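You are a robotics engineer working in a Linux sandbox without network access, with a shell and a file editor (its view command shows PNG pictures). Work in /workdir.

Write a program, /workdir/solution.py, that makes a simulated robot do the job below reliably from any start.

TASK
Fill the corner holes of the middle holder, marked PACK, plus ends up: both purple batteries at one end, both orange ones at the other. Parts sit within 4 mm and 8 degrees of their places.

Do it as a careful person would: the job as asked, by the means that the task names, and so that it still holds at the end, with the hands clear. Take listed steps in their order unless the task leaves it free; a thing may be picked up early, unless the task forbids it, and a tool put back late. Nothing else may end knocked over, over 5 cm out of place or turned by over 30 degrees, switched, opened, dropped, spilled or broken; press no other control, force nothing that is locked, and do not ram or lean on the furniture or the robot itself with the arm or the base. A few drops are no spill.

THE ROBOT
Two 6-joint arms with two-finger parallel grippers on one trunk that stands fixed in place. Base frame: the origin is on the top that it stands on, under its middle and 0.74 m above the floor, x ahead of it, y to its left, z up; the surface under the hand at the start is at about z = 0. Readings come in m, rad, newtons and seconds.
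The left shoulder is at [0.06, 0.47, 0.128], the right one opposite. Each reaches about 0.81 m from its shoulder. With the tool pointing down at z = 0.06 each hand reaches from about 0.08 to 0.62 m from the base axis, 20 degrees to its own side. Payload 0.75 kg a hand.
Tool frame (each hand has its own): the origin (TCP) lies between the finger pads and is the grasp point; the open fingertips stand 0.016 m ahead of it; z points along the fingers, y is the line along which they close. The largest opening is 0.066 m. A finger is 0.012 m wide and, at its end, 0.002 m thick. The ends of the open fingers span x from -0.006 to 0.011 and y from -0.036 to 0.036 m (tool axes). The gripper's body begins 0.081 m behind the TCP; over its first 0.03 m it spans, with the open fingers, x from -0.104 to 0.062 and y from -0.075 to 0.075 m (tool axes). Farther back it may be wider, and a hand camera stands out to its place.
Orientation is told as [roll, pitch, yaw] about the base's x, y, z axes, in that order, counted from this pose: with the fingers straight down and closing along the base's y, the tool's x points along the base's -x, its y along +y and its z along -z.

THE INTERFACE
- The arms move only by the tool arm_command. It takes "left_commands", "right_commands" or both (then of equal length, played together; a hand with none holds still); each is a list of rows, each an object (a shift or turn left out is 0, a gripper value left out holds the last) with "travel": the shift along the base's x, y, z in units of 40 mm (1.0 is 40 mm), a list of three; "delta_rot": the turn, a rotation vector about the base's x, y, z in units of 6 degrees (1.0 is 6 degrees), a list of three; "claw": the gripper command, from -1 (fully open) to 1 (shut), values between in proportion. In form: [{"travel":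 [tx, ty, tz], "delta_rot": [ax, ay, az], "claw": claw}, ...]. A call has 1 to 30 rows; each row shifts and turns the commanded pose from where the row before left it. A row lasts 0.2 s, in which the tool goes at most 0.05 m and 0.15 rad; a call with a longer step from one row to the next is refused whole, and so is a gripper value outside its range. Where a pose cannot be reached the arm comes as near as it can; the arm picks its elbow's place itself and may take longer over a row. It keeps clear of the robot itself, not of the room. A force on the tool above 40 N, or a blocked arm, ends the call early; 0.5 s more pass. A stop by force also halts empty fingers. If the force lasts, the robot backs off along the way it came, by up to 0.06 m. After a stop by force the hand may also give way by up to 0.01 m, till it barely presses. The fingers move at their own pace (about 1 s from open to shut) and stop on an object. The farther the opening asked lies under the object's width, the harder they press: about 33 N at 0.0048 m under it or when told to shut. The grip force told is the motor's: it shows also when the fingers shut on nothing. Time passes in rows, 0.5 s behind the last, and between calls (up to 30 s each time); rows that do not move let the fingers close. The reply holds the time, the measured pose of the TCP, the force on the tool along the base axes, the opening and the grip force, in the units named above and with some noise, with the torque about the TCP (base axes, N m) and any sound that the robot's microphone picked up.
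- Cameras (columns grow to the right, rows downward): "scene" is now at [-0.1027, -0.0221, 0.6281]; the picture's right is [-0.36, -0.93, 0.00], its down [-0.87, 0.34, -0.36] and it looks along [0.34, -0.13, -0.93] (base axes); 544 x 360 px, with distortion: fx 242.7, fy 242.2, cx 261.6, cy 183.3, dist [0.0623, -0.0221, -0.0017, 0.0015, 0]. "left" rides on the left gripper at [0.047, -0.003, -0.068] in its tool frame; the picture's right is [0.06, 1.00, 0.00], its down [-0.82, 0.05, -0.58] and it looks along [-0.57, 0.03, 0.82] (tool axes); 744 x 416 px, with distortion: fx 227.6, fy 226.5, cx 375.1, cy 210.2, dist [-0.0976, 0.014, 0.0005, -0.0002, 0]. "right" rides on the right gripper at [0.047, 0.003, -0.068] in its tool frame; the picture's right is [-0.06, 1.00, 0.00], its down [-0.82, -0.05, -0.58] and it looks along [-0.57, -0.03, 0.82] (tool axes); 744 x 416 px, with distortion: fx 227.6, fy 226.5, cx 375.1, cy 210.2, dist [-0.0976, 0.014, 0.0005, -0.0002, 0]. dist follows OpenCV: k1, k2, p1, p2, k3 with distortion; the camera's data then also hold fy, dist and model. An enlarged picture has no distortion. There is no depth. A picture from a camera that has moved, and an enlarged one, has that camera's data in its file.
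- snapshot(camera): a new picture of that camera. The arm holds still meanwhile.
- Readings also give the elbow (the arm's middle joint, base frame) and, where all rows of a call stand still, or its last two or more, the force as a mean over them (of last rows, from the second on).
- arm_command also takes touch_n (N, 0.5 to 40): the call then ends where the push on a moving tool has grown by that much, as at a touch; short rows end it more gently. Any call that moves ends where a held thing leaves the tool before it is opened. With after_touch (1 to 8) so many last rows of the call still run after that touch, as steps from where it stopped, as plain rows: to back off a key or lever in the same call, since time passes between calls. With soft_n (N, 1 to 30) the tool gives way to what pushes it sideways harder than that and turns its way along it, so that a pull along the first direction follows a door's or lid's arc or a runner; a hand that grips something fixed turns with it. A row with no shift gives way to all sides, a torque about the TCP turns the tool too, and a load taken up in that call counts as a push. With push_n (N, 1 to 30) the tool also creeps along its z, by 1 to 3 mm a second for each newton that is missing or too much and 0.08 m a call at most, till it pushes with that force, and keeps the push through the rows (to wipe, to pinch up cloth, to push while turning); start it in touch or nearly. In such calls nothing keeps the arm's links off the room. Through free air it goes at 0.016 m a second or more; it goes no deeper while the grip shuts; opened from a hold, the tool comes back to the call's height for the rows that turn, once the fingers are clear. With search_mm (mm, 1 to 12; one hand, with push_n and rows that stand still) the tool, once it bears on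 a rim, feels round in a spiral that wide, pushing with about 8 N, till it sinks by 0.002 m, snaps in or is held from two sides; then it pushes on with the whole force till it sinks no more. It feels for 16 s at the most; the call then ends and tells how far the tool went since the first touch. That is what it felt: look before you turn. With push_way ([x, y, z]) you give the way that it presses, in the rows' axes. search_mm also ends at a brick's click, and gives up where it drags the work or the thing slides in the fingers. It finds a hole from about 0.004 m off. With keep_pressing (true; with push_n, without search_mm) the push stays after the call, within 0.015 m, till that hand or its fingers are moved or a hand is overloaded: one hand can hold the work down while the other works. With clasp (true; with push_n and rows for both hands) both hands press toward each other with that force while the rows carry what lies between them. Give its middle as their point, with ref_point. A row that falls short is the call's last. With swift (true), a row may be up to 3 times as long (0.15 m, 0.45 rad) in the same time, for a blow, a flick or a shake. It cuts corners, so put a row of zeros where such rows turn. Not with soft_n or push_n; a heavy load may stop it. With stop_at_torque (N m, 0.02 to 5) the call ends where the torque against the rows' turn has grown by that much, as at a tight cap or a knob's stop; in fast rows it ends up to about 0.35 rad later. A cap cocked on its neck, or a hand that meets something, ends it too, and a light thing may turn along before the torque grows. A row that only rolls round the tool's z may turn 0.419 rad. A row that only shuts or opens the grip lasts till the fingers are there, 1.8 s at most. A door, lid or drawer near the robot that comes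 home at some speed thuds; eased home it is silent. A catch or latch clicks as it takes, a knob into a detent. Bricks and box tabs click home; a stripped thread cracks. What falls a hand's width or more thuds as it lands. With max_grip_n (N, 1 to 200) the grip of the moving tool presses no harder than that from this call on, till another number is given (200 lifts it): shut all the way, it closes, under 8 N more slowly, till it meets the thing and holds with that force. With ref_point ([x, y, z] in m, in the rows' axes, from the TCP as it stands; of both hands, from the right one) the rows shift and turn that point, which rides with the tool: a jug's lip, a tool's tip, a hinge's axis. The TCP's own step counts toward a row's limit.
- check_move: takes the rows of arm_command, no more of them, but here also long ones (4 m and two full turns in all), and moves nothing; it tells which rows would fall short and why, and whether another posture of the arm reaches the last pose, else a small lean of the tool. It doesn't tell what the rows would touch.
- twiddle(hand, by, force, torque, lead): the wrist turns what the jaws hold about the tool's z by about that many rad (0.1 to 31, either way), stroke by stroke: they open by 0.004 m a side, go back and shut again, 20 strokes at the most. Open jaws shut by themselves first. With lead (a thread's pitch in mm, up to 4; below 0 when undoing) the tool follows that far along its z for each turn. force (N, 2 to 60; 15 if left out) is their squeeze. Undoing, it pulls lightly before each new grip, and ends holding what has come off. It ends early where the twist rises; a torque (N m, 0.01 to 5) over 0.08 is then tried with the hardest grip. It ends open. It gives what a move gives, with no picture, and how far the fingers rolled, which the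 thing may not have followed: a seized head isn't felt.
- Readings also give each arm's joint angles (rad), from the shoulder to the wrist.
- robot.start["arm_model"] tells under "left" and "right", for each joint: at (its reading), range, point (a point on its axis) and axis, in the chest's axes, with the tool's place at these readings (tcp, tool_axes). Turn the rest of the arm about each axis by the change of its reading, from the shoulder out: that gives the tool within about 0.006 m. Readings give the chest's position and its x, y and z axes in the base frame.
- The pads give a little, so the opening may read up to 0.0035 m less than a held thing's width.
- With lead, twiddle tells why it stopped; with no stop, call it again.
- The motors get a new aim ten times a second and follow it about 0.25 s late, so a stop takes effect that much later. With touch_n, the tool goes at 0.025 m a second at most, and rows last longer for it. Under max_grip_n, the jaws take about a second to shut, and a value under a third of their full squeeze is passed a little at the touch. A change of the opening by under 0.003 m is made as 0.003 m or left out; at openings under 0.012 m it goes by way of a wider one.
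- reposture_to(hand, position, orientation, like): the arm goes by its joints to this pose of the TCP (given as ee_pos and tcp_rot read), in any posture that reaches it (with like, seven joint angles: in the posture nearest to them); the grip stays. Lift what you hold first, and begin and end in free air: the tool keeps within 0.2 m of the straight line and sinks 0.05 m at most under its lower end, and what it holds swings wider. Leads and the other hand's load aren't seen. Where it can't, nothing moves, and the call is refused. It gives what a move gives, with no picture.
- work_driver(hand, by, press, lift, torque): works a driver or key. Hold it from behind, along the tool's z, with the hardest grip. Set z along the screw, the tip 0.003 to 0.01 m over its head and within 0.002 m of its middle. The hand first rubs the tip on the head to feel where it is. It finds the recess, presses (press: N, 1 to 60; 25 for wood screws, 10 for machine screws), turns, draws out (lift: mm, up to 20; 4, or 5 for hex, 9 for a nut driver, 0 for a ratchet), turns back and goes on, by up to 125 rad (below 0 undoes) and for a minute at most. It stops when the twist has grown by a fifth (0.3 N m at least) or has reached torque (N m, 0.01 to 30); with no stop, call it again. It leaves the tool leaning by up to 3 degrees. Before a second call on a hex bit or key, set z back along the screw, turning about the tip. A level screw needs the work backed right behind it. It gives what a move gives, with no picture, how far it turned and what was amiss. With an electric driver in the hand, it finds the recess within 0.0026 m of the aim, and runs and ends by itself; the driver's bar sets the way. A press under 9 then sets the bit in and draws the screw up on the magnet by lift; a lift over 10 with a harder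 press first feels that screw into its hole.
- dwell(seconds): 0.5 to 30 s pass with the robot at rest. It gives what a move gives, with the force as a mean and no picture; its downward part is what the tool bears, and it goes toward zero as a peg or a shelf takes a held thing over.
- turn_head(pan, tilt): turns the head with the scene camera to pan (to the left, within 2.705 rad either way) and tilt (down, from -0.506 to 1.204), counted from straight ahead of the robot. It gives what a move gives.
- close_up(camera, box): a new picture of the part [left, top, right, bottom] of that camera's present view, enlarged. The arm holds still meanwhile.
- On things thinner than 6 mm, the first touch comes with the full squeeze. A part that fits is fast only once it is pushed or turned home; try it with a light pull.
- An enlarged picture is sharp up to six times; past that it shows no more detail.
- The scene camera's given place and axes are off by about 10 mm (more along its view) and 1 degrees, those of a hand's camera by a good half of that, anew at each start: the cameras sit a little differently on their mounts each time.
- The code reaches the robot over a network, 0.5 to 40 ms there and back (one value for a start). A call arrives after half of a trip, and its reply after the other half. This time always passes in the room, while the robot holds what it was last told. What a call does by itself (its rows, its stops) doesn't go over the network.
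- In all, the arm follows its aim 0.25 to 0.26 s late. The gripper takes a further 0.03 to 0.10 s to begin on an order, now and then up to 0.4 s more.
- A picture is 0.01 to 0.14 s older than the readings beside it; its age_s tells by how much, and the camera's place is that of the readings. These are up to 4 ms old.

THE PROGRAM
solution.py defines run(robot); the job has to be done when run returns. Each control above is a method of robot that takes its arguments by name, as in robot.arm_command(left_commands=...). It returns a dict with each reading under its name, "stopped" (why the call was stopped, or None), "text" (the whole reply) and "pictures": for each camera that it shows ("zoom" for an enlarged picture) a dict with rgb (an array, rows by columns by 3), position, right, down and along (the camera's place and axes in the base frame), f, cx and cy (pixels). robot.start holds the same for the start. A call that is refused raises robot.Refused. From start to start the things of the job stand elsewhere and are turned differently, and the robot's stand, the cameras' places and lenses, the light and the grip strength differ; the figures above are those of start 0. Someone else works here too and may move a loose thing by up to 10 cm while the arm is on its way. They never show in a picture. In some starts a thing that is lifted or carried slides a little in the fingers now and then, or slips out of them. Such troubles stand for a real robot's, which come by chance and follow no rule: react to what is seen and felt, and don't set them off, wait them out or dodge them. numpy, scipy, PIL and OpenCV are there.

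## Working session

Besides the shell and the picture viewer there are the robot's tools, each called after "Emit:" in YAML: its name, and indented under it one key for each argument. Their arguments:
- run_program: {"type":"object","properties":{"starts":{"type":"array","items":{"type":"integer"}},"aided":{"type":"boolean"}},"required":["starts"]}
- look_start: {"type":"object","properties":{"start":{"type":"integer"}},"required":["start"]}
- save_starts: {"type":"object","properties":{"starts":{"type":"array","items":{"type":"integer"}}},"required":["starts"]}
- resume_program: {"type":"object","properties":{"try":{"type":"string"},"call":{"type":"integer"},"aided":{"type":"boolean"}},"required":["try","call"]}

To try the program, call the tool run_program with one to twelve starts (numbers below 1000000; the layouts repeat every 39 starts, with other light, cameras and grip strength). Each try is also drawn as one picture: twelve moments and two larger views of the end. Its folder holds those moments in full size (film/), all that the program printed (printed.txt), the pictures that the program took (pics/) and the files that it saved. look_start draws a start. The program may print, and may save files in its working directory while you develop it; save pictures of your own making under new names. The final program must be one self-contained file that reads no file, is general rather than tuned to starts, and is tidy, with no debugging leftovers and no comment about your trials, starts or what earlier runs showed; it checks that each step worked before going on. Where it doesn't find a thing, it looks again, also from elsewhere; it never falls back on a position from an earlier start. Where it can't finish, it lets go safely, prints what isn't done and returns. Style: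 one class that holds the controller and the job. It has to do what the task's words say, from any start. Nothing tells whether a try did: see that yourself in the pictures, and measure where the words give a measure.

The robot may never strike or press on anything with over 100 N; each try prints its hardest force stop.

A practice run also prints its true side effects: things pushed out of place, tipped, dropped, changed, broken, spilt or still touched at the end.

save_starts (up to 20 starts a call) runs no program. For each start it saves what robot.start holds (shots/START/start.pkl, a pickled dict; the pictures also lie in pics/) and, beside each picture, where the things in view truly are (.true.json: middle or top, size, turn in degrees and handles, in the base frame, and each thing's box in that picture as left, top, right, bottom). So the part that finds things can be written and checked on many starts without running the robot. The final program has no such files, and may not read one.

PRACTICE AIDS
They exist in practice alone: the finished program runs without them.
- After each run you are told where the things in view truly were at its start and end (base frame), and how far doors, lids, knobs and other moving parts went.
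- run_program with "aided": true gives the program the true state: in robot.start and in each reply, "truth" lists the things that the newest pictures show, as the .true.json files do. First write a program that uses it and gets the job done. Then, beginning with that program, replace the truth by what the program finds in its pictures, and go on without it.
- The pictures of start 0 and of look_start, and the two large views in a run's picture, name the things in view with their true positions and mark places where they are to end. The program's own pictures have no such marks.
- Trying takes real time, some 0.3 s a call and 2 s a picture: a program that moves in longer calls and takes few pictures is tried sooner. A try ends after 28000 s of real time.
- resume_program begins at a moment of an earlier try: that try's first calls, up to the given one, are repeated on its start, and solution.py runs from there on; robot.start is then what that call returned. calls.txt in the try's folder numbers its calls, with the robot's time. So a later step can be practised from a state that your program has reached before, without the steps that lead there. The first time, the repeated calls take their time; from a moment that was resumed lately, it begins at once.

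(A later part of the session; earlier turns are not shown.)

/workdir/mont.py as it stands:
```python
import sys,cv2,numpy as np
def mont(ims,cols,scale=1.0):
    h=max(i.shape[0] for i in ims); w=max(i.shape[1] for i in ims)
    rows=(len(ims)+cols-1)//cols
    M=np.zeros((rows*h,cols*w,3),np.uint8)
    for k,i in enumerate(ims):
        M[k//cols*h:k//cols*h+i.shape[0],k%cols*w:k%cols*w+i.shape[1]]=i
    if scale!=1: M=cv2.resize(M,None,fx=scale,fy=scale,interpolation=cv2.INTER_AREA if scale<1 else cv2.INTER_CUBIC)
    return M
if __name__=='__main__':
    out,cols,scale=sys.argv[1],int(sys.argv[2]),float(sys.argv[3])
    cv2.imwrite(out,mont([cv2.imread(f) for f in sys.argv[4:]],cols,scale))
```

```bash
cd /workdir; wc runs/015_start1/log.txt; cut -c1-210 runs/015_start1/log.txt | sed -E 's/ +/ /g' | head -90
```

```text
  192  3878 19991 runs/015_start1/log.txt
== t 23 survey #0 [([107.0, -219.0], 90), ([105.5, 298.5], 90), ([105.5, 40.5], 90)] ['pS [162.6 -60.7 25.2] 0.98', 'pS [106.9 23.9 55.3] 0.67', 'oS [237.6 118.4 25.2] 0.95', 'oS [ -6.5 115.2 25.2] 0.96'] 
inspect left pS [106.9 23.9 55.3] 0.67
 found #1 pS [113.3 32.4 55.2] 0.90 lean [ 1.6 -2.5 0. ] dz -1.5 ['pS [162.6 -60.7 25.2] 0.98', 'oS [237.6 118.4 25.2] 0.95', 'oS [ -6.5 115.2 25.2] 0.96']
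 grip (0, 0, 0.0, 0.032, 32)
 sight #2 pS [111.1 31.2 55.2] 0.98 in tool [ 4.1 0.6 65.7] lean [ 1.4 -1.8 -0. ] dz -4.5
 sight #3 pS [111.2 31.8 55.2] 0.99 in tool [ 0.7 2. 53.5] lean [ 1.4 -1.7 -0. ] dz -4.2
 sight #4 pS [111.3 31.9 55.2] 0.99 in tool [-0.2 -0.1 48.9] lean [ 1.4 -1.7 -0. ] dz -4.3
 sight #5 pS [111.2 31.5 55.2] 0.89 in tool [-0.3 -0.7 23.2] lean [ 1.4 -1.6 -0. ] dz -4.3
 held #6 True [ 0.1 0. 46.9] [-1.7 0. ] 0.75 0.013
 line_up #7 foot [-7.6 2.3 15.4] ax [14.9 2.3] H [109.7 49.8] 93.8 0.96 held [-0.2 -0. 47.6] 0.2 0.56 F [-8.1 0.1 -0.9]
 line_up #8 foot [-2.2 -0.4 7. ] ax [15.5 -0.3] H [110.1 48.8] 93.7 0.93 held [-0.2 -0. 48. ] -0.1 0.62 F [-7.6 -0.1 -0.9]
 thread #9 foot [-3.2 -1.2 1.3] ax [15.8 -0.2] H [110.2 48.3] 93.8 0.94 held [-0.3 -0. 47.9] 0.0 0.64 F [-0.9 1.2 5.5]
 thread #10 foot [-1.4 0.8 -8.1] ax [13.5 -2.1] H [111.6 52.5] 95.0 0.91 held [ 0.2 -0.1 49.4] -1.7 0.67 F [ 6.7 0.1 -0.8]
 thread #11 foot [-0.2 3.8 -7.1] ax [ 5.7 -10. ] H [108.9 53.6] 95.2 0.89 held [ 2.7 -0.1 46.8] -9.2 0.72 F [ 6.8 -0. -0.7]
 thread False
 line_up #12 foot [-0. 1.8 6.7] ax [ 4.6 -7.3] H [108.8 53.1] 94.4 0.93 held [ 1.1 0.1 45.7] -6.7 0.75 F [-0.4 -0.8 -4.5]
 line_up #13 foot [-6.7 -1.8 7.5] ax [15.3 6.6] H [109.1 54.5] 94.2 0.95 held [-0.5 -0.1 48.5] -0.2 0.65 F [-7.8 0. -1.3]
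 line_up #14 foot [-3. -1. 6.4] ax [15.4 0.1] H [109.3 54.1] 94.3 0.94 held [-0.8 -0.1 49.6] -0.7 0.72 F [-6.1 0.7 -2.5]
 line_up #15 foot [-2. -0.5 6.1] ax [15.2 -0.1] H [109.7 53.6] 94.4 0.94 held [-0.9 -0.1 49.8] -0.7 0.71 F [-7.1 -0.2 -1.7]
 thread #16 foot [-3.8 -0.2 -0. ] ax [15.7 -0.2] H [109.9 53.7] 94.4 0.92 held [-1. -0.1 50. ] -0.8 0.70 F [-1.5 -0.5 2.1]
 thread #17 foot [-0.9 0.7 -6.3] ax [13.2 -1.7] H [108.2 57. ] 94.7 0.91 held [ 0.6 -0.1 49.5] -2.2 0.64 F [ 5.6 -0.1 -0.3]
 thread #18 foot [-0.2 1.1 -8.1] ax [ 6.3 -1.9] H [107.2 57.4] 95.1 0.91 held [ 0.5 -0.3 49.4] -2.0 0.76 F [ 6.9 0.4 -0.5]
 thread True
 seat #19 foot [ 0.2 0.1 -15.4] ax [-0.6 -0.6] H [107. 58.] 95.7 0.90 held [ 0.7 -0.1 49. ] -1.9 0.75 F [ 7.1 -0.2 -0.9]
 seat #20 foot [ -0.3 0.7 -21. ] ax [-0.3 0.7] H [107.4 55.9] 94.9 0.86 held [ 0.5 0. 47.9] -0.9 0.66 F [-1.7 -0.8 2.9]
 seat #21 foot [ -0.1 -0.2 -24.7] ax [-0.2 2.1] H [107.2 55.4] 94.8 0.84 held [-0.6 -0.1 47.7] 0.5 0.64 F [-1. -0.3 2.5]
 confirm #22 {0}
== t 80 survey #23 [([107.0, -219.0], 90), ([105.5, 298.5], 90), ([105.5, 48.0], 90)] ['pS [162.5 -60.6 25.2] 0.99', 'pSh [120.7 18. 28.2] 0.78', 'oS [237.7 118.4 25.2] 0.97', 'oS [ -6.6 115. 25.2] 0.97'
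inspect right pS [162.5 -60.6 25.2] 0.99
 found #24 pS [175.3 -51.5 25.2] 0.84 lean [ 0.2 -0.1 -0. ] dz 6.2 ['oS [237.7 118.4 25.2] 0.97', 'oS [ -6.6 115. 25.2] 0.97', 'pSh [139.2 32.7 28.2] 0.93']
 grip (0, 0, 0.0, 0.032, 46)
 sight #25 pS [170. -51.2 25.2] 0.96 in tool [ 5.6 -2.4 64.5] lean [-0.1 0.6 -0. ] dz 1.5
 sight #26 pS [171. -51.9 25.2] 1.00 in tool [ 0.9 -0.8 50.2] lean [-0.1 0.8 -0. ] dz 2.2
 sight #27 pS [171.3 -52.1 25.2] 0.94 in tool [-0.3 0.8 24.3] lean [-0.1 0.9 0. ] dz 1.9
 held #28 True [-0.2 0.2 47.9] [ 0. -0.3] 0.81 0.013
 line_up #29 foot [-6.5 -1.5 16.5] ax [14.8 -1.3] H [116.8 55.2] 86.4 0.69 held [-0.2 0.1 47.8] 0.1 0.64 F [-8.8 -0.2 -1.6]
 line_up #30 foot [-2.6 -0.2 7.1] ax [15.1 -1.1] H [116.7 55.7] 86.5 0.68 held [-0.2 0.1 48. ] -0.1 0.66 F [-2.3 0.7 2.6]
 thread #31 foot [-2.4 -0. 0.7] ax [15.3 -1.3] H [116.8 55.1] 86.5 0.66 held [-0.2 0.1 47.8] 0.1 0.63 F [-0.8 -0.5 3.4]
 thread #32 foot [-1.6 -0.1 0.5] ax [13.9 -1.2] H [116.6 55.5] 86.5 0.67 held [-0.1 0.1 47.5] 0.1 0.62 F [7. 0.7 6.1]
 thread False
 line_up #33 foot [ 0.5 -0.4 3.3] ax [12.6 -1.1] H [116.4 54.7] 86.9 0.67 held [-0.1 0.1 47.6] 0.1 0.69 F [ 1.3 0.6 -3.2]
 line_up #34 foot [-4. 0.4 5.7] ax [14.9 -0.6] H [116.1 54.6] 86.9 0.68 held [-0.1 0.1 47.5] 0.2 0.70 F [-9. -0.4 -2. ]
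 thread #35 foot [-4. 0.8 1.6] ax [15.6 -0.5] H [116.5 54.9] 86.9 0.66 held [-0.2 0.1 47.6] 0.1 0.63 F [-1.8 0.6 2.1]
 thread #36 foot [-1.1 -1.4 -6.5] ax [13.4 1.7] H [117.1 52.6] 87.4 0.65 held [ 0.5 0.2 49.3] -1.8 0.52 F [ 5.4 -0.5 -1.3]
 thread #37 foot [-0.3 -1. -8.7] ax [6. 1.2] H [115. 49.9] 88.0 0.62 held [ 0. 0.2 48. ] -0.3 0.59 F [ 6.9 -1. -0.5]
 thread True
SETBACK cannot make out the battery in the fingers #38 ['attempt', 'one_round', 'bring', 'insert', 'seat', 'watch', 'watch']
 set_down [300. -80.]
 held #39 True [ 0. 0.1 47.1] [ 0.3 -0.1] 0.7 0.013
== t 148 survey #40 [([107.0, -219.0], 90), ([105.5, 298.5], 90), ([104.0, 42.0], 96)] ['pS [294. -83.8 25.2] 0.94', 'pSh [121.4 12.7 28.2] 0.79', 'oS [237.4 118.3 25.2] 0.99', 'oS [ -6.6 115.1 25.2] 0.98
inspect right pS [294. -83.8 25.2] 0.94
 found #41 pS [301.5 -75.2 25.2] 0.99 lean [-0.1 1.2 0. ] dz -0.0 ['pSh [121.4 12.7 28.2] 0.79', 'oS [237.4 118.3 25.2] 0.99', 'oS [ -6.6 115.1 25.2] 0.98']
 grip (0, 0, 0.0, 0.032, 106)
 sight #42 pS [301.8 -74.2 25.2] 1.00 in tool [ 2. -1.2 67.8] lean [-0.1 0.8 0. ] dz 0.8
 sight #43 pS [301.8 -74.5 25.2] 1.00 in tool [-1. -0.3 51.5] lean [-0.1 0.8 0. ] dz 0.7
 sight #44 pS [302. -74.8 25.2] 0.96 in tool [ 0.1 1.1 22.1] lean [-0.1 0.8 0. ] dz 1.2
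 held #45 True [ 0.5 -0.3 46.3] [-0. 0.4] 0.85 0.013
 line_up #46 foot [-4.6 1.5 12.2] ax [15. -1.3] H [115.7 49.5] 88.7 0.68 held [ 0.4 -0.3 46.5] -0.1 0.75 F [-8.3 0.3 -1.9]
 line_up #47 foot [-3.9 1.5 8.2] ax [15.3 -1.6] H [115.9 49.8] 88.7 0.66 held [ 0.4 -0.3 46.3] -0.1 0.73 F [2.3 0.5 1. ]
 line_up #48 foot [-4. 0.4 6.7] ax [15.2 -1.7] H [115.7 49.7] 88.7 0.64 held [ 0.4 -0.3 46.3] -0.0 0.73 F [-0.8 0.6 2.7]
 thread #49 foot [-2.5 0.2 -0.1] ax [15.8 -1.6] H [115.9 50.2] 88.6 0.58 held [ 0.4 -0.2 46.4] -0.1 0.65 F [-1.6 0.3 5.8]
 thread #50 foot [-1. 0. -6.8] ax [13.2 -1.7] H [114.8 46.1] 90.0 0.57 held [ 0.3 -0.2 46.3] 0.2 0.54 F [ 6.1 -0.6 -0.7]
 thread #51 foot [-0.5 -0.3 -8.8] ax [ 6.3 -1. ] H [112.7 45.7] 89.5 0.53 held [ 0.2 -0.2 46.2] 0.4 0.62 F [ 6.2 0.5 -0.6]
 thread True
SETBACK cannot make out the battery in the fingers #52 ['attempt', 'one_round', 'bring', 'insert', 'seat', 'watch', 'watch']
 set_down [300. -80.]
 held #53 True [ 0.5 -0.2 46.3] [-0. 0.3] 0.78 0.013
== t 203 survey #54 [([107.0, -219.0], 90), ([105.5, 298.5], 90), ([101.0, 37.5], 96)] ['pS [297.7 -83.3 25.2] 0.95', 'pSh [118.3 7.5 28.2] 0.80', 'oS [237.7 118.4 25.2] 0.95', 'oS [ -6.6 115.3 25.2] 0.97
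inspect left oS [237.7 118.4 25.2] 0.95
 found #55 oS [244.3 128.7 25.2] 0.92 lean [ 2.8 -1.4 0. ] dz -0.4 ['pS [297.7 -83.3 25.2] 0.95', 'pSh [118.3 7.5 28.2] 0.80', 'oS [ -6.6 115.3 25.2] 0.97']
 grip (0, 0, 0.0, 0.032, 106)
 sight #56 oS [244. 126.5 25.2] 0.97 in tool [ 0.9 2.5 68.1] lean [ 1.9 -1.5 0. ] dz -2.6
 sight #57 oS [243.6 126.4 25.2] 0.99 in tool [-0.3 0.5 50.4] lean [ 1.7 -1.3 0. ] dz -2.4
 sight #58 oS [244.1 126.4 25.2] 0.96 in tool [-0.8 -0.5 23.9] lean [ 1.8 -1.3 0. ] dz -2.4
 held #59 True [-0. -0.6 47.4] [-0.1 1.3] 0.9 0.0132
 line_up #60 foot [-4.3 0.6 14.7] ax [14.9 0.5] H [108.5 45.5] 98.1 0.89 held [ 0. -0.6 47.5] -0.2 0.86 F [-8.2 -1. -0.8]
 line_up #61 foot [-2.4 0.6 5.6] ax [15.1 0.4] H [108.9 45.1] 98.1 0.87 held [ 0. -0.5 47.5] -0.3 0.86 F [-1.2 1. 2.4]
 thread #62 foot [-2.8 0.3 -0.3] ax [15.3 0.5] H [108.9 44.8] 98.1 0.85 held [-0. -0.6 47.5] -0.1 0.83 F [1.9 0.9 7.7]
 thread #63 foot [-1.6 0.1 -0.9] ax [14.1 0.3] H [108.7 46.2] 98.1 0.84 held [ 0.2 -0.7 47.4] -0.4 0.84 F [ 2.3 0.1 -1. ]
 thread #64 foot [ -1.2 0.3 -14.4] ax [ 5.5 -0.6] H [108.4 50.9] 98.5 0.83 held [ 1. -0.7 47.1] -1.1 0.76 F [ 5.9 -0.1 -1.2]
 thread True
 seat #65 foot [ 0.4 0.4 -14.1] ax [ 0.2 -0.2] H [108.1 50.6] 98.4 0.81 held [ 0.7 -0.7 47.2] -0.7 0.81 F [ 6.1 -0.3 -0.3]
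 seat #66 foot [ -1. 0.9 -23. ] ax [ 0.3 -0.4] H [108.1 49.2] 98.0 0.78 held [ 1.1 -0.7 47.1] -1.1 0.79 F [-0. -0.3 2.7]
 confirm #67 {0, 4}
== t 239 survey #68 [([107.0, -219.0], 90), ([105.5, 298.5], 90), ([102.5, 42.0], 96)] ['pS [297.6 -83.4 25.2] 0.96', 'pSh [119.2 12.7 28.2] 0.79', 'oS [ -6.6 115.1 25.2] 0.98', 'oSh [115.2 72.4 28.2] 0.9
inspect left oS [ -6.6 115.1 25.2] 0.98
 found #69 oS [ -5.8 125.5 25.2] 0.96 lean [ 1.1 -1.7 0. ] dz -6.2 ['pS [297.6 -83.4 25.2] 0.96', 'pSh [119.2 12.7 28.2] 0.79', 'oSh [115.2 72.4 28.2] 0.92']
 grip (0, 0, 0.0, 0.032, 19)
 sight #70 oS [ -3.5 124.8 25.2] 0.91 in tool [ 0.2 1.7 72.6] lean [ 1. -2.1 0. ] dz -3.4
 sight #71 oS [ -3.7 124.7 25.2] 0.93 in tool [-0.4 1.8 51.5] lean [ 1. -1.9 0. ] dz -3.7
```

```bash
cd /workdir; python3 mont.py /tmp/m.png 2 1 runs/015_start1/dbg_0{06,08,11,30,38,52}.jpg
```

```text
(no output)
```

View /tmp/m.png

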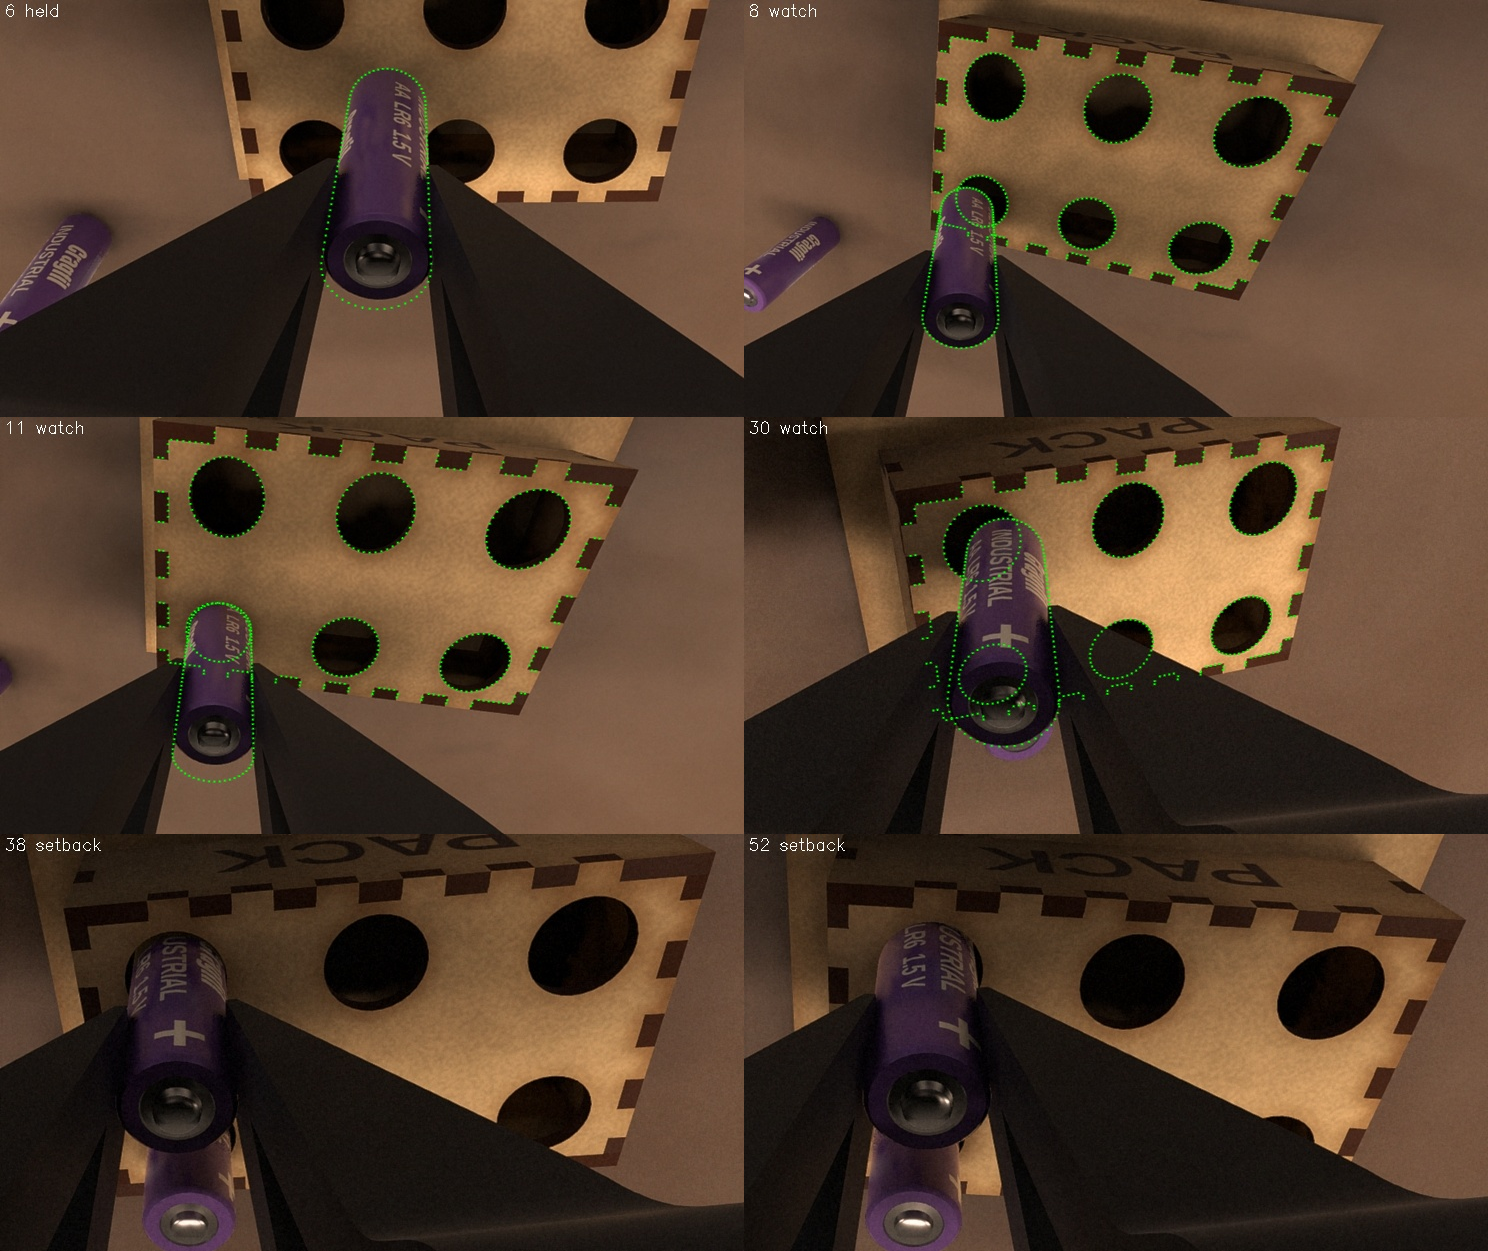

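```bash
cd /workdir && wc -l src/*.py dev/*.py && cat src/10_base.py
```

```text
    78 src/10_base.py
   467 src/20_vision.py
   109 src/25_arm.py
   264 src/30_control.py
   446 src/40_job.py
     4 src/90_run.py
    58 dev/devlog.py
    19 dev/e1.py
    25 dev/e10.py
    21 dev/e2.py
    18 dev/e3.py
    19 dev/e4.py
    47 dev/e5.py
    18 dev/e6.py
     8 dev/e7.py
    10 dev/e8.py
    13 dev/e9.py
    42 dev/geo1.py
    19 dev/geo2.py
     2 dev/job.py
    23 dev/kin.py
    28 dev/off.py
    46 dev/rig.py
    28 dev/t1.py
    24 dev/t2.py
     9 dev/t3.py
    17 dev/t4.py
    15 dev/t5.py
    12 dev/t6.py
    13 dev/t7.py
    33 dev/xlib.py
  1935 total
"""Stand two purple and two orange AA batteries in the corner holes of the PACK holder.

The head camera finds the things. The hand cameras, calibrated on the fingertips, measure the
battery and the holder against the fingers, because the motors' readings are too coarse for
holes with half a millimetre of play. Lengths are in metres, angles in radians.
"""
from types import SimpleNamespace

import cv2
import numpy as np
from scipy.ndimage import map_coordinates
from scipy.spatial.transform import Rotation

UP = np.array([0.0, 0.0, 1.0])
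FINGERS_DOWN = np.diag([-1.0, 1.0, -1.0])

# An AA battery, measured from its minus end.
COLOURS = ("purple", "orange")
RADIUS = 0.0071
LENGTH = 0.0505
BODY = (0.0005, 0.0479)
SHOULDER = 0.04865
CAP_RADIUS = {"plus": 0.00447, "minus": 0.0062}

# A holder: x runs along its length, the origin lies on the table under its middle.
TOP = 0.030
FLOOR = 0.003
TOP_HALF = np.array([0.045, 0.0275])
BASE_HALF = np.array([0.055, 0.0375])
HOLE_RADIUS = 0.0076
HOLES = np.array([[x, y, TOP] for x in (-0.03, 0.0, 0.03) for y in (-0.015, 0.015)])
CORNERS = (0, 1, 4, 5)

TIP_AHEAD = 0.016
TABLE_RGB = np.array([110.0, 80.0, 60.0], np.float32)


# ---------------------------------------------------------------- geometry

def unit(v):
    return v / np.linalg.norm(v, axis=-1, keepdims=True)


def turn(rotvec):
    return cv2.Rodrigues(np.asarray(rotvec, float))[0]


def rotvec_of(matrix):
    return Rotation.from_matrix(matrix).as_rotvec()


def swing(a, b):
    """The shortest rotation vector that takes direction a to direction b."""
    cross = np.cross(a, b)
    size = np.linalg.norm(cross)
    return cross / max(size, 1e-12) * np.arctan2(size, np.dot(a, b))


def wrap(angle, period=2 * np.pi):
    return (angle + period / 2) % period - period / 2


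def heading(angle):
    return np.array([np.cos(angle), np.sin(angle), 0.0])


def bearing(way):
    return np.arctan2(way[1], way[0])


def holder_to_base(holder, points):
    return np.asarray(points) @ turn(holder.yaw * UP).T + np.r_[holder.xy, 0.0]


def base_to_holder(holder, points):
    return (np.asarray(points) - np.r_[holder.xy, 0.0]) @ turn(holder.yaw * UP)
```

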